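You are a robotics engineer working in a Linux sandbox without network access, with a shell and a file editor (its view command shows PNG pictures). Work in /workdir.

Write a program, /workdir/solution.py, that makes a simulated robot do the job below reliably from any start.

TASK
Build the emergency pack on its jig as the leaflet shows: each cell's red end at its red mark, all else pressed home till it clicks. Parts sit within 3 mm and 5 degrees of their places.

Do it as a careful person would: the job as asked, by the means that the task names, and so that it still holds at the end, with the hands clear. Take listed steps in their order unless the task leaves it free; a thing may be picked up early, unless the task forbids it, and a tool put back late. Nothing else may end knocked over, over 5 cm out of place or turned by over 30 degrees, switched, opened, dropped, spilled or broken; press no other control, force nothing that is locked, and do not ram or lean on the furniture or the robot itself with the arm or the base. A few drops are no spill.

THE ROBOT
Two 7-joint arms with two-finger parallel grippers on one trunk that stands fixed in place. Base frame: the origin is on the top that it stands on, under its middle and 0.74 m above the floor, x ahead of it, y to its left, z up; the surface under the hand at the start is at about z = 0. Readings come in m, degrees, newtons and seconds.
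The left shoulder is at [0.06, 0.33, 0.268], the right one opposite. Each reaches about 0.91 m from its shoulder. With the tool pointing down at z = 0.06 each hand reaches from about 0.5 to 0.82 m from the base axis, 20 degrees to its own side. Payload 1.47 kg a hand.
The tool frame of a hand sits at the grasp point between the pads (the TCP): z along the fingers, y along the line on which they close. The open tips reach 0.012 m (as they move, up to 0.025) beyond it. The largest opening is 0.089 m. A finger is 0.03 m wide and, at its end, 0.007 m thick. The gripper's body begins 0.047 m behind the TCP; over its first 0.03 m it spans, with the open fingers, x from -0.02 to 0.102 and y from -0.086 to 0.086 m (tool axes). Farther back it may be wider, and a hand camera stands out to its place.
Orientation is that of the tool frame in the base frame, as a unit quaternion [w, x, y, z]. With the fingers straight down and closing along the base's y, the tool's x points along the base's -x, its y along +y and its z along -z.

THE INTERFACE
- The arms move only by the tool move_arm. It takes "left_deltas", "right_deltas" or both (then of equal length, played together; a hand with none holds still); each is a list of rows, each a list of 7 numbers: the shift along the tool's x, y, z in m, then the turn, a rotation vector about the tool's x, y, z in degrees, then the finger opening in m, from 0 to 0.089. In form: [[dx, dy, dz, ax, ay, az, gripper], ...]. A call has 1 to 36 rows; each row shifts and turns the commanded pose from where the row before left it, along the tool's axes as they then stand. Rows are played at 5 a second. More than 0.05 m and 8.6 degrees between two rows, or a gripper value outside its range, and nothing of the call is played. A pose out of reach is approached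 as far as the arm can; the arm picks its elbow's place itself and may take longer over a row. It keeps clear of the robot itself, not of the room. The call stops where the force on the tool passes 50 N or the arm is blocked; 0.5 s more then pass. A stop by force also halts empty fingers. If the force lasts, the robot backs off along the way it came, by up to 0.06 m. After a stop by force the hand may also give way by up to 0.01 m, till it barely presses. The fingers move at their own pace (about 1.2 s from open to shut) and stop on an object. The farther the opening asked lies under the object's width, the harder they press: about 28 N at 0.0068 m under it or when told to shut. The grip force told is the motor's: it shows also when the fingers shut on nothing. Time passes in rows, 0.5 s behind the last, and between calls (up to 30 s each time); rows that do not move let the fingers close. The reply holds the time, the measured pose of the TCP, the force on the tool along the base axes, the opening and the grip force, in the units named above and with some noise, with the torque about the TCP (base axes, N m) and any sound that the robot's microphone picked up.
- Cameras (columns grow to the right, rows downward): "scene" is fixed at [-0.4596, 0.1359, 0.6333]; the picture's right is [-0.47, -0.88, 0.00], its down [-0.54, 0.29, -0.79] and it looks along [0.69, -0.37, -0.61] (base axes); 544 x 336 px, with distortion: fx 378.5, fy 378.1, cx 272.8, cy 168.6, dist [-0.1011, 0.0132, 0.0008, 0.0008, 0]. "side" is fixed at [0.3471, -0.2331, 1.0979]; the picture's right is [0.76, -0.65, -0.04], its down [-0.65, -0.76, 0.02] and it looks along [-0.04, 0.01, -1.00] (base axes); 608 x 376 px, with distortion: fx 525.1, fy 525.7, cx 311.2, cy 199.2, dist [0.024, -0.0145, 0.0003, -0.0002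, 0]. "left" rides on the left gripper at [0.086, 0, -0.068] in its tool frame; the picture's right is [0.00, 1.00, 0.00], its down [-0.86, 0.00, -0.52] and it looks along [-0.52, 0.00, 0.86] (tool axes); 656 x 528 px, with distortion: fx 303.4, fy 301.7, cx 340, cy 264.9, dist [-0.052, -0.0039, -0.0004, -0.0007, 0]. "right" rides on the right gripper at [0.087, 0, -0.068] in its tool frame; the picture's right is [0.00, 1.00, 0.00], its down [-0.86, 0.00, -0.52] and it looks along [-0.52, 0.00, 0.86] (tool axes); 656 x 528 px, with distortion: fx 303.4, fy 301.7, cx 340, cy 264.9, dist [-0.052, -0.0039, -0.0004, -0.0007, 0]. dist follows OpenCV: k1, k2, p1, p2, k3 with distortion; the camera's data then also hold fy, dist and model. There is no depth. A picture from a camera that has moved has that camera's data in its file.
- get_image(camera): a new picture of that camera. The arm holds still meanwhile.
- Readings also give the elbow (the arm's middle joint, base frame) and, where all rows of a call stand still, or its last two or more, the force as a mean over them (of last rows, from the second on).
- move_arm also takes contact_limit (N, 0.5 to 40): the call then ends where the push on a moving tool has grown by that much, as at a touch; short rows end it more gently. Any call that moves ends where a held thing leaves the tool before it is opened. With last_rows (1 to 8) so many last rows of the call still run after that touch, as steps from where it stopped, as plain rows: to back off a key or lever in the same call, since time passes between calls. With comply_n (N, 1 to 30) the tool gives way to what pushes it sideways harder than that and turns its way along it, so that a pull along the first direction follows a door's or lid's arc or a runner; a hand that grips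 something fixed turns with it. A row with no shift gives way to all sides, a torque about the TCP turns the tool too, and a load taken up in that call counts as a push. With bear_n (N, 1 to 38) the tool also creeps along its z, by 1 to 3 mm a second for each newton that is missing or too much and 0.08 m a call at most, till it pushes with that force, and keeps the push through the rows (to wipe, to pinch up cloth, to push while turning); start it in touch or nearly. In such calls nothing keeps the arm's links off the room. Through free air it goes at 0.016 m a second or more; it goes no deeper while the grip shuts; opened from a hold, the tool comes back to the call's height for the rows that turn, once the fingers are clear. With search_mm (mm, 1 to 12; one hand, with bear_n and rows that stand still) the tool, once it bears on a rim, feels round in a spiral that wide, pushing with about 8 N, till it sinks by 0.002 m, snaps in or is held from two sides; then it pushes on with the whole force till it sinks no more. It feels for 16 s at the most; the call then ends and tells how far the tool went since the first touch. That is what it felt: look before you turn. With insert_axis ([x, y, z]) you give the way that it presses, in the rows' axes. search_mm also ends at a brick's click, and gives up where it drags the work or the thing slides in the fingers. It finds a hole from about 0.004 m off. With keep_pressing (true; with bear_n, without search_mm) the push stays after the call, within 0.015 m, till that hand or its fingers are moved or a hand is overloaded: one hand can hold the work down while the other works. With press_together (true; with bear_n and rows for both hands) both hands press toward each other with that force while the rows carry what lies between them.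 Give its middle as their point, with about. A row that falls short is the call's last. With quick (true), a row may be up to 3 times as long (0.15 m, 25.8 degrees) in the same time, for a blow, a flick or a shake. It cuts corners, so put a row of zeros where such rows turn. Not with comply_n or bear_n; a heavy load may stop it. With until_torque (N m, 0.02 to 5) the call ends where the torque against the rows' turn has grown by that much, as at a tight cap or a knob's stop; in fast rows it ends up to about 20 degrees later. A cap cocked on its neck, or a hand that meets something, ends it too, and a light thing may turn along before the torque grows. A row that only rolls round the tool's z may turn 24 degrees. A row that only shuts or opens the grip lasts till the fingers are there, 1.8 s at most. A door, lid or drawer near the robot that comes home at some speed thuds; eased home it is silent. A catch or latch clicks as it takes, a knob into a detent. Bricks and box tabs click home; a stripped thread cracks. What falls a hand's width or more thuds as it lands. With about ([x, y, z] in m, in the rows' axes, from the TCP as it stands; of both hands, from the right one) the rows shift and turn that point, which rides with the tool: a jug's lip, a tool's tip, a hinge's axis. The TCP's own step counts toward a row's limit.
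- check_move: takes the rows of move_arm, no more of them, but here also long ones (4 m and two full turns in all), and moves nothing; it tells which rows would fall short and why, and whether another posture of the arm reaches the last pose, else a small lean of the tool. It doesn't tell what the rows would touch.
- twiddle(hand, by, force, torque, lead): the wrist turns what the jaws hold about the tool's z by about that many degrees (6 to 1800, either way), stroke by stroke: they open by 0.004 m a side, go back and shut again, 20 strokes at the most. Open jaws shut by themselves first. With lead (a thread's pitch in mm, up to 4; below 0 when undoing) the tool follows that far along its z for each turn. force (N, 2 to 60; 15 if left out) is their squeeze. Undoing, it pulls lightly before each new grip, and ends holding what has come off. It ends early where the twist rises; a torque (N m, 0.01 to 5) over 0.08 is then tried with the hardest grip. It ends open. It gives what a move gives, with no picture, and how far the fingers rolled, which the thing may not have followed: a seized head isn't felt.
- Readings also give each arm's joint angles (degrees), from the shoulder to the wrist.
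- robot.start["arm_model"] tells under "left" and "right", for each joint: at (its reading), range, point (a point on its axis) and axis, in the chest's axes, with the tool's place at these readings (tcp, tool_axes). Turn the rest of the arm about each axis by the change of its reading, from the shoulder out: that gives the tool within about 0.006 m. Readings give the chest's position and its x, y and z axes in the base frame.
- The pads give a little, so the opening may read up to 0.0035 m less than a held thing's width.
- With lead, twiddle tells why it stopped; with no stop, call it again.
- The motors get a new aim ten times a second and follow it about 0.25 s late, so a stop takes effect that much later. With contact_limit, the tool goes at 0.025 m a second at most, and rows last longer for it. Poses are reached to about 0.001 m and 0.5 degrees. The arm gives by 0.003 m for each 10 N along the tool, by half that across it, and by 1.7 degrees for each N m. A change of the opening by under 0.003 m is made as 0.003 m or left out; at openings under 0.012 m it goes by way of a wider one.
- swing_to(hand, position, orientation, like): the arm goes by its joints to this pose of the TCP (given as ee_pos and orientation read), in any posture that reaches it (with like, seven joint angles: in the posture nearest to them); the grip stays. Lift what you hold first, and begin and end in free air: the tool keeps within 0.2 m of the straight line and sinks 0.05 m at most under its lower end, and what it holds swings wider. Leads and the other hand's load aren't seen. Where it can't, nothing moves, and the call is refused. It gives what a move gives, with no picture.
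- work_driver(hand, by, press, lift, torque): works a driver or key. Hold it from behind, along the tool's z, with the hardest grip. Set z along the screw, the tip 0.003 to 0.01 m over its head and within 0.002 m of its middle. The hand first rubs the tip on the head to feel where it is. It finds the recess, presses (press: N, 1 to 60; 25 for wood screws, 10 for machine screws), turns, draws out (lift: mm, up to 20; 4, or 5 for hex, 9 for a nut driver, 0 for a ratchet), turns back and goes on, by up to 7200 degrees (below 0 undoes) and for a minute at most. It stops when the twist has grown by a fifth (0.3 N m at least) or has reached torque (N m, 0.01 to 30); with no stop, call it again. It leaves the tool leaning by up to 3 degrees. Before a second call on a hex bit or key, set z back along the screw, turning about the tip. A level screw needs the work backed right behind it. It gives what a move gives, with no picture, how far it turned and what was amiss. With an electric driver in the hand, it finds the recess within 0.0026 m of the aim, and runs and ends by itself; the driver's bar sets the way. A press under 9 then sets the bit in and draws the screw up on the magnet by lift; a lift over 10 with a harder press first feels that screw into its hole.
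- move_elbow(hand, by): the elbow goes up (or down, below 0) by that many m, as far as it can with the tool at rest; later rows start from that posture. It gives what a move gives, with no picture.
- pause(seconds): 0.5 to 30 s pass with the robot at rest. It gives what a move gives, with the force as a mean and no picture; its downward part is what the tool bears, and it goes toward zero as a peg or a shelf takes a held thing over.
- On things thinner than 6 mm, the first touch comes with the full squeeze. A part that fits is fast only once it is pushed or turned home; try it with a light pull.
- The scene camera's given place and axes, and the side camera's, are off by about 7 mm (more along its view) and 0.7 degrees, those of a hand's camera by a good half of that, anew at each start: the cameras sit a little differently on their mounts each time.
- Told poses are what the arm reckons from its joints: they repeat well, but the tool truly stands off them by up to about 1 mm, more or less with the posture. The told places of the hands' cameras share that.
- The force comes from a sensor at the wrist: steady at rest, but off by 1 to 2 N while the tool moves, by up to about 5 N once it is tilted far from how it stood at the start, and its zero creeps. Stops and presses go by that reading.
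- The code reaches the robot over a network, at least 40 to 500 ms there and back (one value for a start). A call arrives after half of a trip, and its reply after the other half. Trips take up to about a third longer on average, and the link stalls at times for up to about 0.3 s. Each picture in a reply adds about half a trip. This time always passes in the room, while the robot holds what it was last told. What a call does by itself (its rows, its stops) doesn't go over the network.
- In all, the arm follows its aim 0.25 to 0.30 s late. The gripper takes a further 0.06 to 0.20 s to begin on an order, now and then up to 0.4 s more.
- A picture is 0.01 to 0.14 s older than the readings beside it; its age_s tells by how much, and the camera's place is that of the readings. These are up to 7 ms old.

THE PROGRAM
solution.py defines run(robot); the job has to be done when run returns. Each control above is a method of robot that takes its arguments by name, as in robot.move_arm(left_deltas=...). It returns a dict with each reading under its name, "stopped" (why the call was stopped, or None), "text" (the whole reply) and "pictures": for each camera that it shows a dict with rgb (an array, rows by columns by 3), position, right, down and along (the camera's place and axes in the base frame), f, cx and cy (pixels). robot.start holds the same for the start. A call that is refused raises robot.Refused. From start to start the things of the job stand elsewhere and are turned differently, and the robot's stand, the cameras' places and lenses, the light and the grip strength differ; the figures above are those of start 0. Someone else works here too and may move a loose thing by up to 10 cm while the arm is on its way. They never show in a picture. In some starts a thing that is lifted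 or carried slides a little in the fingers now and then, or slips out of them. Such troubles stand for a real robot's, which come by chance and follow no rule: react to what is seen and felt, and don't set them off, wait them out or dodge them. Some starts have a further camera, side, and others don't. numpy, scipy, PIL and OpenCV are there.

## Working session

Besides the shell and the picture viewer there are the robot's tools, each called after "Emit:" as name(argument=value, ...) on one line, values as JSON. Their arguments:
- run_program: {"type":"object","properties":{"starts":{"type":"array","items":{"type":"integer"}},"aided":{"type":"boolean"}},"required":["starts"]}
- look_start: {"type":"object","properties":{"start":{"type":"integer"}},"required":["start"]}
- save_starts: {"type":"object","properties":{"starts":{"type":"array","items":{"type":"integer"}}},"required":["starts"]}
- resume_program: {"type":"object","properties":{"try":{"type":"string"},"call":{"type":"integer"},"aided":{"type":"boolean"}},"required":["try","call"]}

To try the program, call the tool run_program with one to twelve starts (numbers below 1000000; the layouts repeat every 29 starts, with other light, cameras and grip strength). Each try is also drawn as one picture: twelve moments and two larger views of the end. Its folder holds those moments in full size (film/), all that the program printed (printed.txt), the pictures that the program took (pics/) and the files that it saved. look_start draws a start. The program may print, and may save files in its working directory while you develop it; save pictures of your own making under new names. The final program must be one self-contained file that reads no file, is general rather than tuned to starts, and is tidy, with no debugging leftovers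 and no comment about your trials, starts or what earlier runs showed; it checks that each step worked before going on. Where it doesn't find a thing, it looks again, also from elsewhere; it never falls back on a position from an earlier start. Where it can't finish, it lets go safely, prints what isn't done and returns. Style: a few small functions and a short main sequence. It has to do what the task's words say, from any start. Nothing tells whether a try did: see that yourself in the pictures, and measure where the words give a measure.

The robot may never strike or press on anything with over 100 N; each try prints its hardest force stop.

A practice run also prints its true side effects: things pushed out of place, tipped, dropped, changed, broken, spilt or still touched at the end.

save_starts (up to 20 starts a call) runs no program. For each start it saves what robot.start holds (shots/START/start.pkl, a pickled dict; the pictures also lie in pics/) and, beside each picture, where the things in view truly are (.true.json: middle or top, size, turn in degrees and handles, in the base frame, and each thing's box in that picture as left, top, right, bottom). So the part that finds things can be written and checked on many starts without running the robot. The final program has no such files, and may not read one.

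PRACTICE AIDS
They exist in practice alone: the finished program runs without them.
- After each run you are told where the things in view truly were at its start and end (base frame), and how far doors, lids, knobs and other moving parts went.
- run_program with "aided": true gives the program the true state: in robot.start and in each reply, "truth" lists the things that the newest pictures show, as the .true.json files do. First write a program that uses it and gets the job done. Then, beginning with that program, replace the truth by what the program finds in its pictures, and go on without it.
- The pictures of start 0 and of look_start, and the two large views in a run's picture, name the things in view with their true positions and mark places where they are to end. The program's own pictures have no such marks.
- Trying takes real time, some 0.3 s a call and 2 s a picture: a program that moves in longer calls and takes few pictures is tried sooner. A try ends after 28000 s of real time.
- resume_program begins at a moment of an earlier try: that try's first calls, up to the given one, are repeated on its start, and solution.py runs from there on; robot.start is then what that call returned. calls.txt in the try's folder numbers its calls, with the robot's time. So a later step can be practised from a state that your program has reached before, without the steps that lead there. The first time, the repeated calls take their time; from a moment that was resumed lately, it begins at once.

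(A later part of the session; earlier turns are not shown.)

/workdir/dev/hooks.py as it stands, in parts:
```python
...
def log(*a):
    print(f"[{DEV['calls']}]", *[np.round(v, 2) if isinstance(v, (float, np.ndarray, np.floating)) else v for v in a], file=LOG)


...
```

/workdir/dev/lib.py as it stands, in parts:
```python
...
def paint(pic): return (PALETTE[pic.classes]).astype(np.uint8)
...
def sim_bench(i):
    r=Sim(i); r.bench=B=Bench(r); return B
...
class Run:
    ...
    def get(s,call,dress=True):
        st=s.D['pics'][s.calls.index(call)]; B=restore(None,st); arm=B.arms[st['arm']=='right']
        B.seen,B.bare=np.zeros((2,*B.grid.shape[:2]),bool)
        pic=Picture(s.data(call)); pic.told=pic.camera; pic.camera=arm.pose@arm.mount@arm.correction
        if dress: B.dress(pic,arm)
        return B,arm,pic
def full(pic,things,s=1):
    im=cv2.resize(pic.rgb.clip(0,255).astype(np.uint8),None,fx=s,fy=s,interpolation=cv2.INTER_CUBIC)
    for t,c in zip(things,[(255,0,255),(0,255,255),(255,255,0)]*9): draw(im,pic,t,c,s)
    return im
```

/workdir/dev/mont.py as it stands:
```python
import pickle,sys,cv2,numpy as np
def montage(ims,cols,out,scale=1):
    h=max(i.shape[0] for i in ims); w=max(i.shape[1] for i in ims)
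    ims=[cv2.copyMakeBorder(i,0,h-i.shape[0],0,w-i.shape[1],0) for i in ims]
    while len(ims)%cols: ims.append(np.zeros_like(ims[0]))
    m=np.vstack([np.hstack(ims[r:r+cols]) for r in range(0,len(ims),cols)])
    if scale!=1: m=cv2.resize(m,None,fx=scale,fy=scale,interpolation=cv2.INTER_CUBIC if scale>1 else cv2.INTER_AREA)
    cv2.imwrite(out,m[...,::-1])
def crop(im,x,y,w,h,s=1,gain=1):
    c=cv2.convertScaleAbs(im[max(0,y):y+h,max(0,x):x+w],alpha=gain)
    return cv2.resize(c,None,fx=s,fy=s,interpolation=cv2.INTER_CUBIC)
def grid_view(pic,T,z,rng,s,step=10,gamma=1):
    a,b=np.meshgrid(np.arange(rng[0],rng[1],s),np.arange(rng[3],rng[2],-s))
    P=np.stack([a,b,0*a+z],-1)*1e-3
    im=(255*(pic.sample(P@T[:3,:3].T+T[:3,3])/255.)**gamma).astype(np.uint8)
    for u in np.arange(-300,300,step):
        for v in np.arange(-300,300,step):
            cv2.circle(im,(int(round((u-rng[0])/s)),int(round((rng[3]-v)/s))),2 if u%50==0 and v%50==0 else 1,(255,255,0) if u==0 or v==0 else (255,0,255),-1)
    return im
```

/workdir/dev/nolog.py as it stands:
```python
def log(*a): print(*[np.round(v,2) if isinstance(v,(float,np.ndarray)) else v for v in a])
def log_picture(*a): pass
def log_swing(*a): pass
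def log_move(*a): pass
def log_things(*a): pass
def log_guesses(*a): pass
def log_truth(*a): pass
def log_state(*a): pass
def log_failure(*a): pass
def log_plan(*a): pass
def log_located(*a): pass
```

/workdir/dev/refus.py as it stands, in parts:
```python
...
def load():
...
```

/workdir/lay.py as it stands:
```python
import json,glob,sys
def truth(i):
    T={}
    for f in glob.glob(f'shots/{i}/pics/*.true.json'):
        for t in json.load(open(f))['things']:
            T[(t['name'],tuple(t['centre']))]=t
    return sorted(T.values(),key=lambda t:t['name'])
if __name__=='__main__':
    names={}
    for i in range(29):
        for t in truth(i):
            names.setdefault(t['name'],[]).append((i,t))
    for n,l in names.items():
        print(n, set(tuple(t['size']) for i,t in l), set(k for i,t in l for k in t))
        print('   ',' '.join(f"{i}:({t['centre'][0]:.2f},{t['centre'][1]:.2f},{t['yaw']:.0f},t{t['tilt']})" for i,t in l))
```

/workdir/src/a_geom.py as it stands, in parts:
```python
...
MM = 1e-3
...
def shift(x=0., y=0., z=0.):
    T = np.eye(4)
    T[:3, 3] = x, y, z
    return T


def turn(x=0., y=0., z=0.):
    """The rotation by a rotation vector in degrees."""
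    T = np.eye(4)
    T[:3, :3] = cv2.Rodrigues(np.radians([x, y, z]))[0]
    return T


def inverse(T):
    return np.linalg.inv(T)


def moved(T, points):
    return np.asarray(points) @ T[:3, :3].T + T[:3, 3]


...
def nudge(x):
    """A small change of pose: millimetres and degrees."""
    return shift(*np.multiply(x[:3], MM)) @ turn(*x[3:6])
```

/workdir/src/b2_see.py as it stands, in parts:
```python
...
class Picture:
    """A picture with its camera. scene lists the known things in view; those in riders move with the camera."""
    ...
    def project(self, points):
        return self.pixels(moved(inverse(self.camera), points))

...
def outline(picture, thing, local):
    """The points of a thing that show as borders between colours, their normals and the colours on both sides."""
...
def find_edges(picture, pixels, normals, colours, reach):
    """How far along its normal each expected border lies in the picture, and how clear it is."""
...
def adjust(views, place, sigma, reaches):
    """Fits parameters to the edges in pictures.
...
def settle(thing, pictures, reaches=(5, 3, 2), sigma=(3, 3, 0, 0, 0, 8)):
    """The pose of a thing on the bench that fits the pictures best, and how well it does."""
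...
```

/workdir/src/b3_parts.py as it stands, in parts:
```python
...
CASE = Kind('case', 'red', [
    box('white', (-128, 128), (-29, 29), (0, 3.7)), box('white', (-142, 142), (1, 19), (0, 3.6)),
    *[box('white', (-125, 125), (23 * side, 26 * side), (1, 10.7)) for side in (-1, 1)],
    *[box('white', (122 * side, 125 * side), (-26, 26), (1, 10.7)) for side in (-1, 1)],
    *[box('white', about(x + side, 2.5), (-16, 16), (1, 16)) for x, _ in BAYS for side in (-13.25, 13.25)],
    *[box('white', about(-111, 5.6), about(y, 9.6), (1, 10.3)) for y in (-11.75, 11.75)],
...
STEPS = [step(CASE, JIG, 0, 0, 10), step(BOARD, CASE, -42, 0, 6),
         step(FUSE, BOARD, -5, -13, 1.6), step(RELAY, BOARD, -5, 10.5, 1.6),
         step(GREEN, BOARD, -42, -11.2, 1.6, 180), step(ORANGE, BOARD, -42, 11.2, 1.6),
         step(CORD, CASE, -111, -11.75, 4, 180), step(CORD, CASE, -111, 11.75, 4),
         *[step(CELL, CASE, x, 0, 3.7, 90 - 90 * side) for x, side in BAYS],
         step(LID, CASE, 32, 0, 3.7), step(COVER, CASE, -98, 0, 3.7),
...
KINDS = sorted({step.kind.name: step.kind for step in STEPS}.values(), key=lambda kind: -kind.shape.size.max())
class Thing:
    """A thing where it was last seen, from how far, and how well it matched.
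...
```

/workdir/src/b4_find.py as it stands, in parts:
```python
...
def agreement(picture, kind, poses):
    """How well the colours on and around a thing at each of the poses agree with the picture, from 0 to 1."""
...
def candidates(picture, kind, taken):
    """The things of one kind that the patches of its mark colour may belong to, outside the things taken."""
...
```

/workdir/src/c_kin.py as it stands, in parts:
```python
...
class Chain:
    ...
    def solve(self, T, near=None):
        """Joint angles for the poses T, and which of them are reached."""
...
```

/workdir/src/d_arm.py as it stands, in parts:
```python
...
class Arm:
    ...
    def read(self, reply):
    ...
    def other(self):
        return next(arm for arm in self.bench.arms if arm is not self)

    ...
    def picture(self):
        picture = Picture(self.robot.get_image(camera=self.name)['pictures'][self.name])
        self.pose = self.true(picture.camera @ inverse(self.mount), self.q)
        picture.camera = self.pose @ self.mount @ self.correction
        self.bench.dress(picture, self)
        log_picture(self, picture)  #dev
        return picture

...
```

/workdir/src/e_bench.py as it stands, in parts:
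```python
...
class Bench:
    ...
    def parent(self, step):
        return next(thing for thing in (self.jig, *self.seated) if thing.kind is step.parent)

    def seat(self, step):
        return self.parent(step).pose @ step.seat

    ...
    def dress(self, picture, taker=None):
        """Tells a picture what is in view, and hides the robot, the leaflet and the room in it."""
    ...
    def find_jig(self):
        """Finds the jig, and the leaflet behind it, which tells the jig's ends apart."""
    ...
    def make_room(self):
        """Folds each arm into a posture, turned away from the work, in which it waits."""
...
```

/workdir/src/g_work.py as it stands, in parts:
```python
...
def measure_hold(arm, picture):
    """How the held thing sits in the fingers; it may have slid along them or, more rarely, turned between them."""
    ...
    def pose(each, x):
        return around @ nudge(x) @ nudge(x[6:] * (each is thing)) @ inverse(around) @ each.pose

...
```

View /workdir/view/a.png

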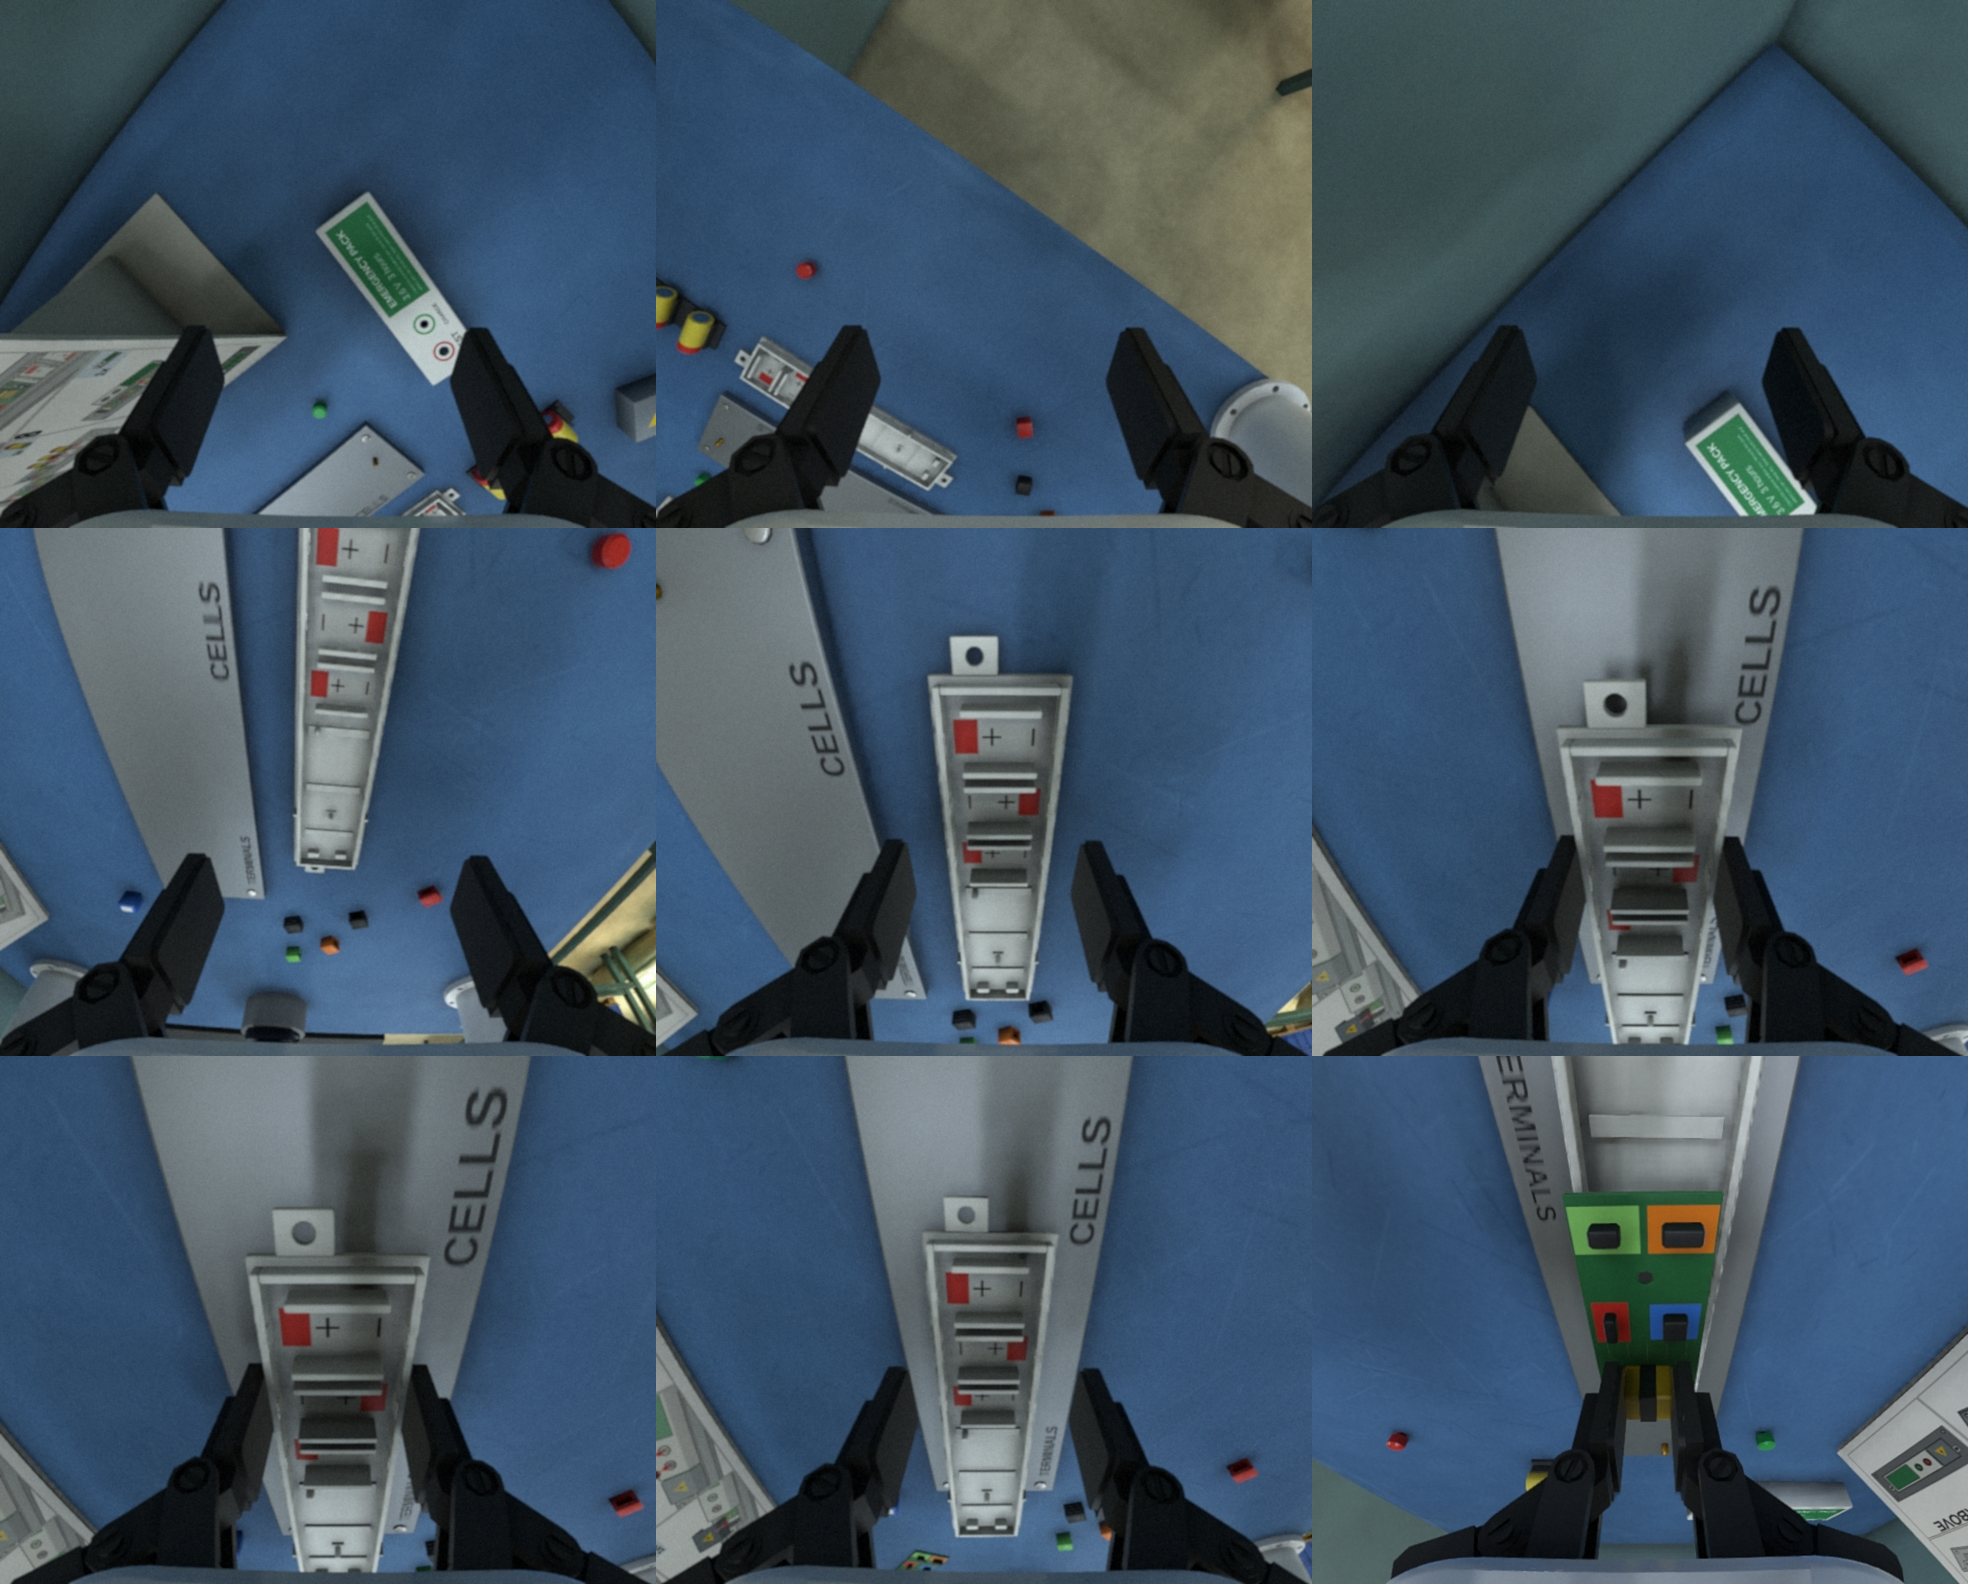

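```bash
cd /workdir; cat >> dev/lib.py <<'E'
def rawpic(run,name,B=None):
    f=f'/workdir/runs/{run}/pics/{name}'; d=json.load(open(f+'.json')); d['rgb']=cv2.imread(f+'.png')[...,::-1].copy(); p=Picture(d)
    if B:
        a=B.arms[name.endswith('right')]; a.pose=p.camera@inverse(a.mount); a.q=a.chain.solve(a.pose)[0][0]; a.other.q=a.other.rest; B.dress(p,a)
    return p
E
./r <<'E'
from lib import *
B=sim_bench(183); B.find_jig(); B.make_room()
T=shift(.487,-.102)@turn(z=-5)
ims=[]
for n in '007_left 009_left 012_left 014_left 016_left 022_right 024_right 026_right 029_right 031_right 039_left 075_left 078_left'.split():
    if n=='078_left': B.arms[0].width=.064
    p=rawpic('043_start183',n,B)
    cs=list(candidates(p,CASE,[B.jig])); t=Thing(CASE,T); t.pose,s=settle(t,[p],(16,8,4,2),(8,8,0,0,0,8))
    print(n,[((inverse(T)@c.pose)[:2,3].round(3).tolist(),round(c.score,2),round(agreement(p,CASE,c.pose)[0],2)) for c in cs],'true',round(s,2),agreement(p,CASE,t.pose).round(2),'shifted',agreement(p,CASE,t.pose@shift(-.0685)).round(2))
    if n[:2]=='07': ims+=[full(p,cs),paint(p)]
montage(ims,2,'/workdir/view/a.png')
E
for k in case board cell lid cover; do echo $k; cat runs/03[4-9]*/log.txt runs/04*/log.txt | grep -a "over $k " | awk '{print $NF}' | tr -d '[]' | sort -n | head -12 | tr '\n' ' '; echo; done
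for f in runs/03[4-9]*/log.txt runs/04*/log.txt; do awk '/STATE/{k=$4} /sits/{print k, $NF, $(NF-1)}' $f; done | tr -d '[]' | sort | awk '{if(n[$1]++<10) v[$1]=v[$1]" "$2"/"$3} END{for(k in v) print k,n[k],v[k]}'
```

```text
leaflet 1.08 [0.06, 1.08]
007_left [] true 0.71 [0.5] shifted [0.36]
009_left [] true 0.71 [0.55] shifted [0.31]
012_left [([-0.001, -0.0], np.float64(0.61), np.float64(0.59))] true 0.62 [0.59] shifted [0.51]
014_left [([-0.001, -0.0], np.float64(0.71), np.float64(0.62)), ([-0.001, -0.0], np.float64(0.71), np.float64(0.62)), ([-0.001, -0.0], np.float64(0.71), np.float64(0.62))] true 0.8 [0.62] shifted [0.43]
016_left [([-0.001, -0.002], np.float64(0.65), np.float64(0.67)), ([-0.001, -0.002], np.float64(0.65), np.float64(0.67))] true 0.64 [0.67] shifted [0.47]
022_right [] true 0.64 [0.49] shifted [0.37]
024_right [] true 0.61 [0.48] shifted [0.34]
026_right [([0.006, -0.005], np.float64(0.7), np.float64(0.61)), ([0.006, -0.005], np.float64(0.7), np.float64(0.61))] true 0.79 [0.61] shifted [0.48]
029_right [([0.004, 0.006], np.float64(0.6), np.float64(0.69)), ([0.004, 0.006], np.float64(0.6), np.float64(0.69)), ([0.004, 0.006], np.float64(0.6), np.float64(0.69))] true 0.51 [0.69] shifted [0.44]
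031_right [([-0.005, 0.002], np.float64(0.73), np.float64(0.66)), ([-0.005, 0.002], np.float64(0.73), np.float64(0.66)), ([-0.005, 0.002], np.float64(0.72), np.float64(0.66))] true 0.79 [0.66] shifted [0.49]
039_left [([0.003, 0.001], np.float64(0.66), np.float64(0.49))] true 0.84 [0.49] shifted [0.33]
075_left [([0.0, 0.0], np.float64(0.88), np.float64(0.83)), ([0.0, 0.0], np.float64(0.88), np.float64(0.83)), ([0.0, 0.0], np.float64(0.88), np.float64(0.83))] true 0.93 [0.83] shifted [0.58]
078_left [([-0.053, -0.001], np.float64(0.81), np.float64(0.79)), ([-0.053, -0.001], np.float64(0.81), np.float64(0.79)), ([-0.053, -0.001], np.float64(0.81), np.float64(0.79))] true 0.29 [0.31] shifted [0.41]
case
0.04 0.41 0.6 0.6 0.62 0.62 0.63 0.63 0.64 0.65 0.67 0.68 
board
0.57 0.58 0.58 0.59 0.59 0.59 0.59 0.6 0.62 0.62 0.69 0.69 
cell
0.06 0.34 0.53 0.67 0.69 0.71 0.72 0.76 0.76 0.8 0.8 0.81 
lid
0.53 0.56 0.59 0.63 0.63 0.64 0.65 0.65 0.68 0.68 0.7 0.72 
cover
0.69 0.82 0.82 0.84 0.84 0.85 0.87 0.88 0.88 0.9 0.9 0.91 
orange 16  0.11/0.81 0.11/0.88 0.11/0.89 0.11/0.91 0.11/0.93 0.11/0.96 0.12/0.84 0.12/0.88 0.12/0.88 0.12/0.93
relay 17  0.09/0.91 0.09/0.93 0.09/0.95 0.09/0.95 0.09/0.97 0.09/0.98 0.1/0.93 0.1/0.96 0.1/0.97 0.11/0.96
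cell 42  0.1/0.71 0.1/0.73 0.1/0.87 0.11/0.88 0.12/0.64 0.12/0.8 0.13/0.54 0.13/0.75 0.13/0.82 0.13/0.84
board 6  0.14/0.68 0.17/0.7 0.17/0.71 0.18/0.84 0.19/0.85 0.2/0.71
lid 14  0.08/0.85 0.08/0.85 0.08/0.88 0.08/0.9 0.1/0.92 0.11/0.87 0.12/0.85 0.13/0.93 0.14/0.86 0.18/0.88
lens 14  0.09/0.84 0.09/0.87 0.09/0.88 0.09/0.91 0.09/0.91 0.09/0.93 0.09/0.94 0.09/0.94 0.09/0.96 0.09/0.99
case 16  0.25/0.62 0.26/0.8 0.35/0.87 0.4/0.88 0.41/0.89 0.42/0.67 0.43/0.71 0.44/0.62 0.44/0.64 0.44/0.72
fuse 17  0.11/0.94 0.14/0.91 0.15/0.86 0.16/0.91 0.17/0.91 0.17/0.93 0.18/0.93 0.18/0.99 0.2/0.94 0.23/0.93
cover 14  0.13/0.84 0.17/0.96 0.27/0.79 0.27/0.94 0.3/0.79 0.3/0.81 0.31/0.81 0.32/0.79 0.32/0.79 0.32/0.79
button 13  0.08/0.89 0.08/0.96 0.09/0.88 0.09/0.89 0.09/0.93 0.09/0.93 0.09/0.95 0.09/0.95 0.09/0.95 0.09/0.96
green 16  0.04/0.83 0.05/0.76 0.05/0.78 0.06/0.65 0.06/0.66 0.06/0.67 0.06/0.71 0.07/0.64 0.08/0.74 0.08/0.78
```

View /workdir/view/a.png

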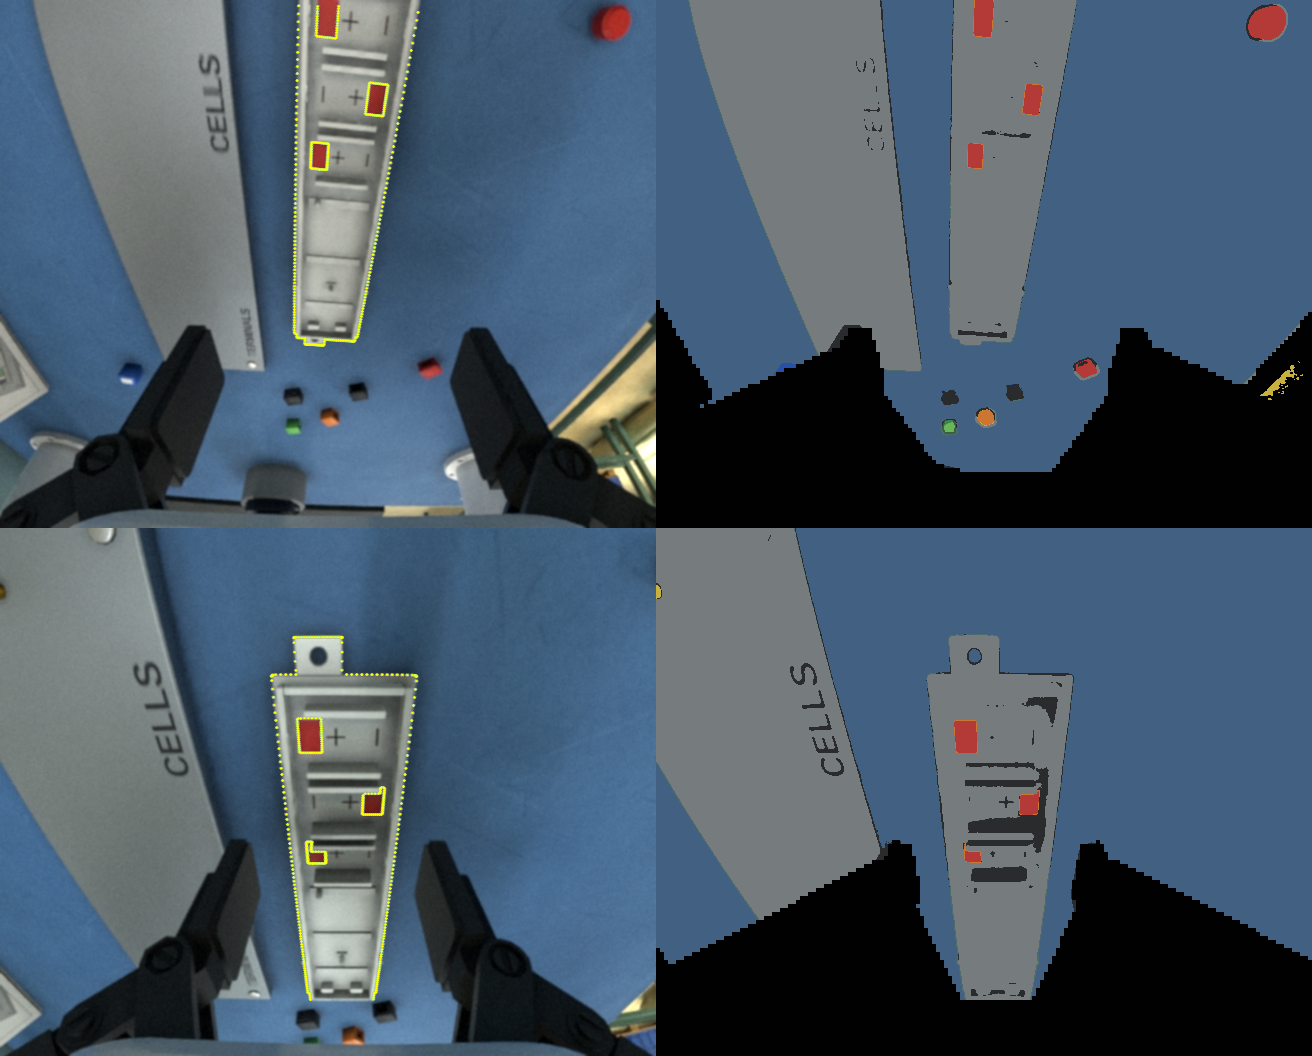

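```bash
cd /workdir; cat >> src/b2_see.py <<'E'

def presence(picture, thing, pose):
    """The share of a thing's edges that a picture shows at a pose: of those across it or along it, whichever is less."""
    points, normals, colours = outline(picture, thing, inverse(picture.camera) @ pose)
    pixels, *shifted = (picture.project(moved(pose, points + way)) for way in (0, (MM, 0, 0), (0, MM, 0)))
    offset, clear = find_edges(picture, pixels, normals, colours, 3)
    sway = abs(((shifted - pixels) * normals).sum(2))
    return min(sway @ ((clear > .1) & (abs(offset) < 1.5)) / (sway.sum(1) + 1e-9))

E
cat > dev/prestest.py <<'E'
from lib import *
import re, lib
lib.log=lambda *a:None
out=collections.defaultdict(list)
for d in sorted(glob.glob('runs/03[4-9]_*')+glob.glob('runs/04[0-2]_*')):
    try: R=Run(int(d[5:8]),d.split('start')[1])
    except Exception: continue
    L=open(R.dir+'/log.txt',errors='ignore').read()
    for m in re.finditer(r'\[(\d+)\] (over (\w+)|sits)',L):
        c=int(m[1])
        try: B,arm,pic=R.get(c)
        except Exception as e: continue
        if m[3]:
            k=next(k for k in KINDS if k.name.startswith(m[3]))
            ts=[t for t in B.loose if t.kind is k]
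            if not ts or k.small: continue
            t=min(ts,key=lambda t:np.linalg.norm(t.middle-arm.pose[:3,3]))
            pose,s=settle(t,[pic],(10,5,3,2),(3,3,0,0,0,8))
            out['over '+k.name].append((round(presence(pic,t,pose),2),round(s,2),d[5:8]+':'+d.split('start')[1],c))
        else:
            thing=B.seated[-1]; parent=B.parent(STEPS[len(B.seated)-1])
            views=[(pic,e) for e in {B.jig:0,parent:0,thing:0}]; around=shift(*thing.middle)
            pose=lambda e,x: around@nudge(x)@nudge(x[6:]*(e is thing))@inverse(around)@e.pose
            x,s=adjust(views,lambda x:[inverse(pic.camera)@pose(e,x) for _,e in views],(.7,.7,.6,.15,.15,.3,.4,.4,3,2,2,1),(10,5,3,2))
            out['sits '+thing.kind.name].append((round(presence(pic,thing,pose(thing,x)),2),round(s,2),d[5:8]+':'+d.split('start')[1],c))
for k in sorted(out): v=sorted(out[k]); print(k,len(v),' '.join(f'{a}/{b}({r},{c})' for a,b,r,c in v[:5]),'med',v[len(v)//2][0])
B=sim_bench(183); B.find_jig(); B.make_room(); B.arms[0].width=.064
p=rawpic('043_start183','078_left',B); t=Thing(CASE,shift(.487,-.102)@turn(z=-5)); print(presence(p,t,settle(t,[p],(10,5,3,2))[0]))
p=rawpic('043_start183','099_left',B); t=Thing(CASE,B.seat(STEPS[0])); print(presence(p,t,settle(t,[p],(10,5,3,2))[0]))
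E
OMP_NUM_THREADS=1 python3 dev/prestest.py
```

```text
over board 18 0.75/0.74(039:147,90) 0.76/0.73(041:147,98) 0.77/0.75(042:177,108) 0.78/0.73(041:172,104) 0.79/0.76(039:172,141) med 0.83
over case 21 0.0/0.0(042:178,67) 0.0/0.01(042:177,66) 0.53/0.63(042:174,48) 0.71/0.84(042:180,51) 0.83/0.84(041:157,77) med 0.86
over cell 63 0.13/0.22(039:153,509) 0.16/0.36(039:169,465) 0.35/0.6(039:153,470) 0.42/0.6(041:158,501) 0.45/0.68(041:158,533) med 0.68
over cover 18 0.37/0.47(035:24,683) 0.4/0.47(039:169,561) 0.4/0.48(041:153,575) 0.4/0.48(041:153,593) 0.44/0.52(042:178,605) med 0.53
over lid 17 0.52/0.74(041:172,606) 0.55/0.67(041:158,608) 0.55/0.77(041:159,568) 0.56/0.8(041:147,632) 0.57/0.68(039:163,611) med 0.84
sits board 6 0.73/0.74(039:172,158) 0.73/0.77(041:157,119) 0.75/0.76(039:165,90) 0.75/0.76(042:177,125) 0.85/0.83(041:153,118) med 0.75
sits button 13 0.81/0.87(042:180,648) 0.87/0.85(041:147,735) 0.93/0.85(042:179,623) 0.93/0.86(041:157,704) 0.93/0.87(042:178,678) med 0.94
sits case 16 0.59/0.79(042:177,100) 0.71/0.72(042:174,84) 0.75/0.68(039:163,86) 0.76/0.78(041:159,60) 0.76/0.81(042:180,70) med 0.83
sits cell 42 0.37/0.67(041:172,598) 0.43/0.74(041:157,560) 0.45/0.72(041:159,560) 0.52/0.73(041:147,623) 0.59/0.76(041:159,492) med 0.83
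sits cover 14 0.69/0.88(041:159,610) 0.72/0.88(041:158,677) 0.72/0.89(041:153,611) 0.74/0.89(039:163,675) 0.74/0.89(039:169,579) med 0.75
sits fuse 17 0.82/0.71(039:163,201) 0.89/0.73(042:174,162) 0.93/0.73(042:179,184) 0.93/0.74(039:165,140) 0.94/0.69(041:153,168) med 0.95
sits green terminal 16 0.66/0.67(039:153,277) 0.67/0.77(039:165,223) 0.68/0.78(041:172,308) 0.72/0.69(041:153,252) 0.73/0.73(042:177,285) med 0.79
sits lens 14 0.79/0.87(042:177,667) 0.84/0.91(039:163,703) 0.87/0.88(042:178,651) 0.9/0.9(042:180,619) 0.9/0.92(041:157,678) med 0.93
sits lid 14 0.89/0.87(041:159,584) 0.89/0.88(039:169,553) 0.9/0.87(042:179,535) 0.9/0.89(035:24,676) 0.91/0.88(041:158,625) med 0.93
sits orange terminal 16 0.84/0.83(041:172,361) 0.85/0.86(041:157,356) 0.87/0.83(042:174,332) 0.89/0.82(039:163,401) 0.89/0.85(042:179,321) med 0.92
sits relay 17 0.72/0.69(041:158,214) 0.88/0.74(039:169,203) 0.91/0.69(042:179,215) 0.92/0.76(042:177,205) 0.93/0.69(039:172,278) med 0.98
0.029902296274945075
0.16249268808608008
```

```bash
cd /workdir; cat > dev/prestest2.py <<'E'
from lib import *
import re, lib
lib.log=lambda *a:None
out=collections.defaultdict(list)
for d in sorted(glob.glob('runs/03[4-9]_*')+glob.glob('runs/04[0-2]_*')):
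    try: R=Run(int(d[5:8]),d.split('start')[1])
    except Exception: continue
    L=open(R.dir+'/log.txt',errors='ignore').read()
    for m in re.finditer(r'\[(\d+)\] hold [^\n]* (\S+)\n',L):
        c=int(m[1])
        try: B,arm,pic=R.get(c); held=measure_hold(arm,pic)
        except Exception as e: continue
        out[arm.load.kind.name].append((round(presence(pic,arm.load,arm.pose@held),2),m[2],d[5:8]+':'+d.split('start')[1],c))
for k in sorted(out): v=sorted(out[k]); print(k,len(v),' '.join(f'{a}/{b}({r},{c})' for a,b,r,c in v[:5]),'med',v[len(v)//2][0])
E
OMP_NUM_THREADS=1 timeout 560 python3 dev/prestest2.py
```

```text
board 36 0.49/0.48(041:172,118) 0.5/0.38(041:172,111) 0.63/0.56(042:180,93) 0.63/0.59(042:178,122) 0.65/0.6(039:169,111) med 0.77
button 16 0.24/0.31(042:174,629) 0.38/0.39(039:165,708) 0.46/0.41(042:174,641) 0.49/0.46(041:159,658) 0.53/0.5(041:158,724) med 0.96
case 36 0.52/0.52(042:177,90) 0.56/0.7(042:175,61) 0.64/0.5(042:175,67) 0.7/0.75(039:153,80) 0.71/0.58(039:153,86) med 0.81
cell 92 0.21/0.43(039:165,469) 0.33/0.49(042:180,481) 0.33/0.51(042:178,566) 0.34/0.52(039:163,599) 0.35/0.61(042:177,576) med 0.72
cord grip 31 0.42/0.7(039:163,513) 0.55/0.67(039:153,363) 0.58/0.61(039:163,442) 0.59/0.69(039:165,386) 0.59/0.7(041:158,479) med 0.89
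cover 14 0.61/0.46(035:24,691) 0.61/0.49(041:158,664) 0.61/0.5(041:147,668) 0.65/0.64(042:177,625) 0.65/0.67(041:157,634) med 0.68
fuse 17 0.35/0.45(039:169,164) 0.37/0.52(042:180,141) 0.4/0.45(042:174,152) 0.42/0.62(039:163,188) 0.49/0.69(042:178,198) med 0.68
green terminal 16 0.43/0.35(042:179,258) 0.52/0.45(041:157,274) 0.57/0.57(041:147,292) 0.61/0.46(039:169,246) 0.63/0.54(039:163,296) med 0.64
lens 14 0.41/0.4(035:24,718) 0.41/0.42(042:174,599) 0.52/0.56(039:165,679) 0.53/0.51(041:147,698) 0.61/0.38(039:163,693) med 0.92
lid 15 0.76/0.66(039:163,618) 0.78/0.77(042:178,587) 0.83/0.69(041:158,615) 0.83/0.78(042:177,596) 0.84/0.84(042:174,548) med 0.87
orange terminal 16 0.57/0.49(042:179,308) 0.6/0.58(041:172,348) 0.75/0.71(039:163,388) 0.76/0.71(041:147,347) 0.76/0.74(042:174,319) med 0.84
relay 17 0.38/0.47(039:147,205) 0.39/0.46(042:180,188) 0.42/0.51(039:153,177) 0.45/0.55(041:157,218) 0.47/0.55(042:177,191) med 0.62
```

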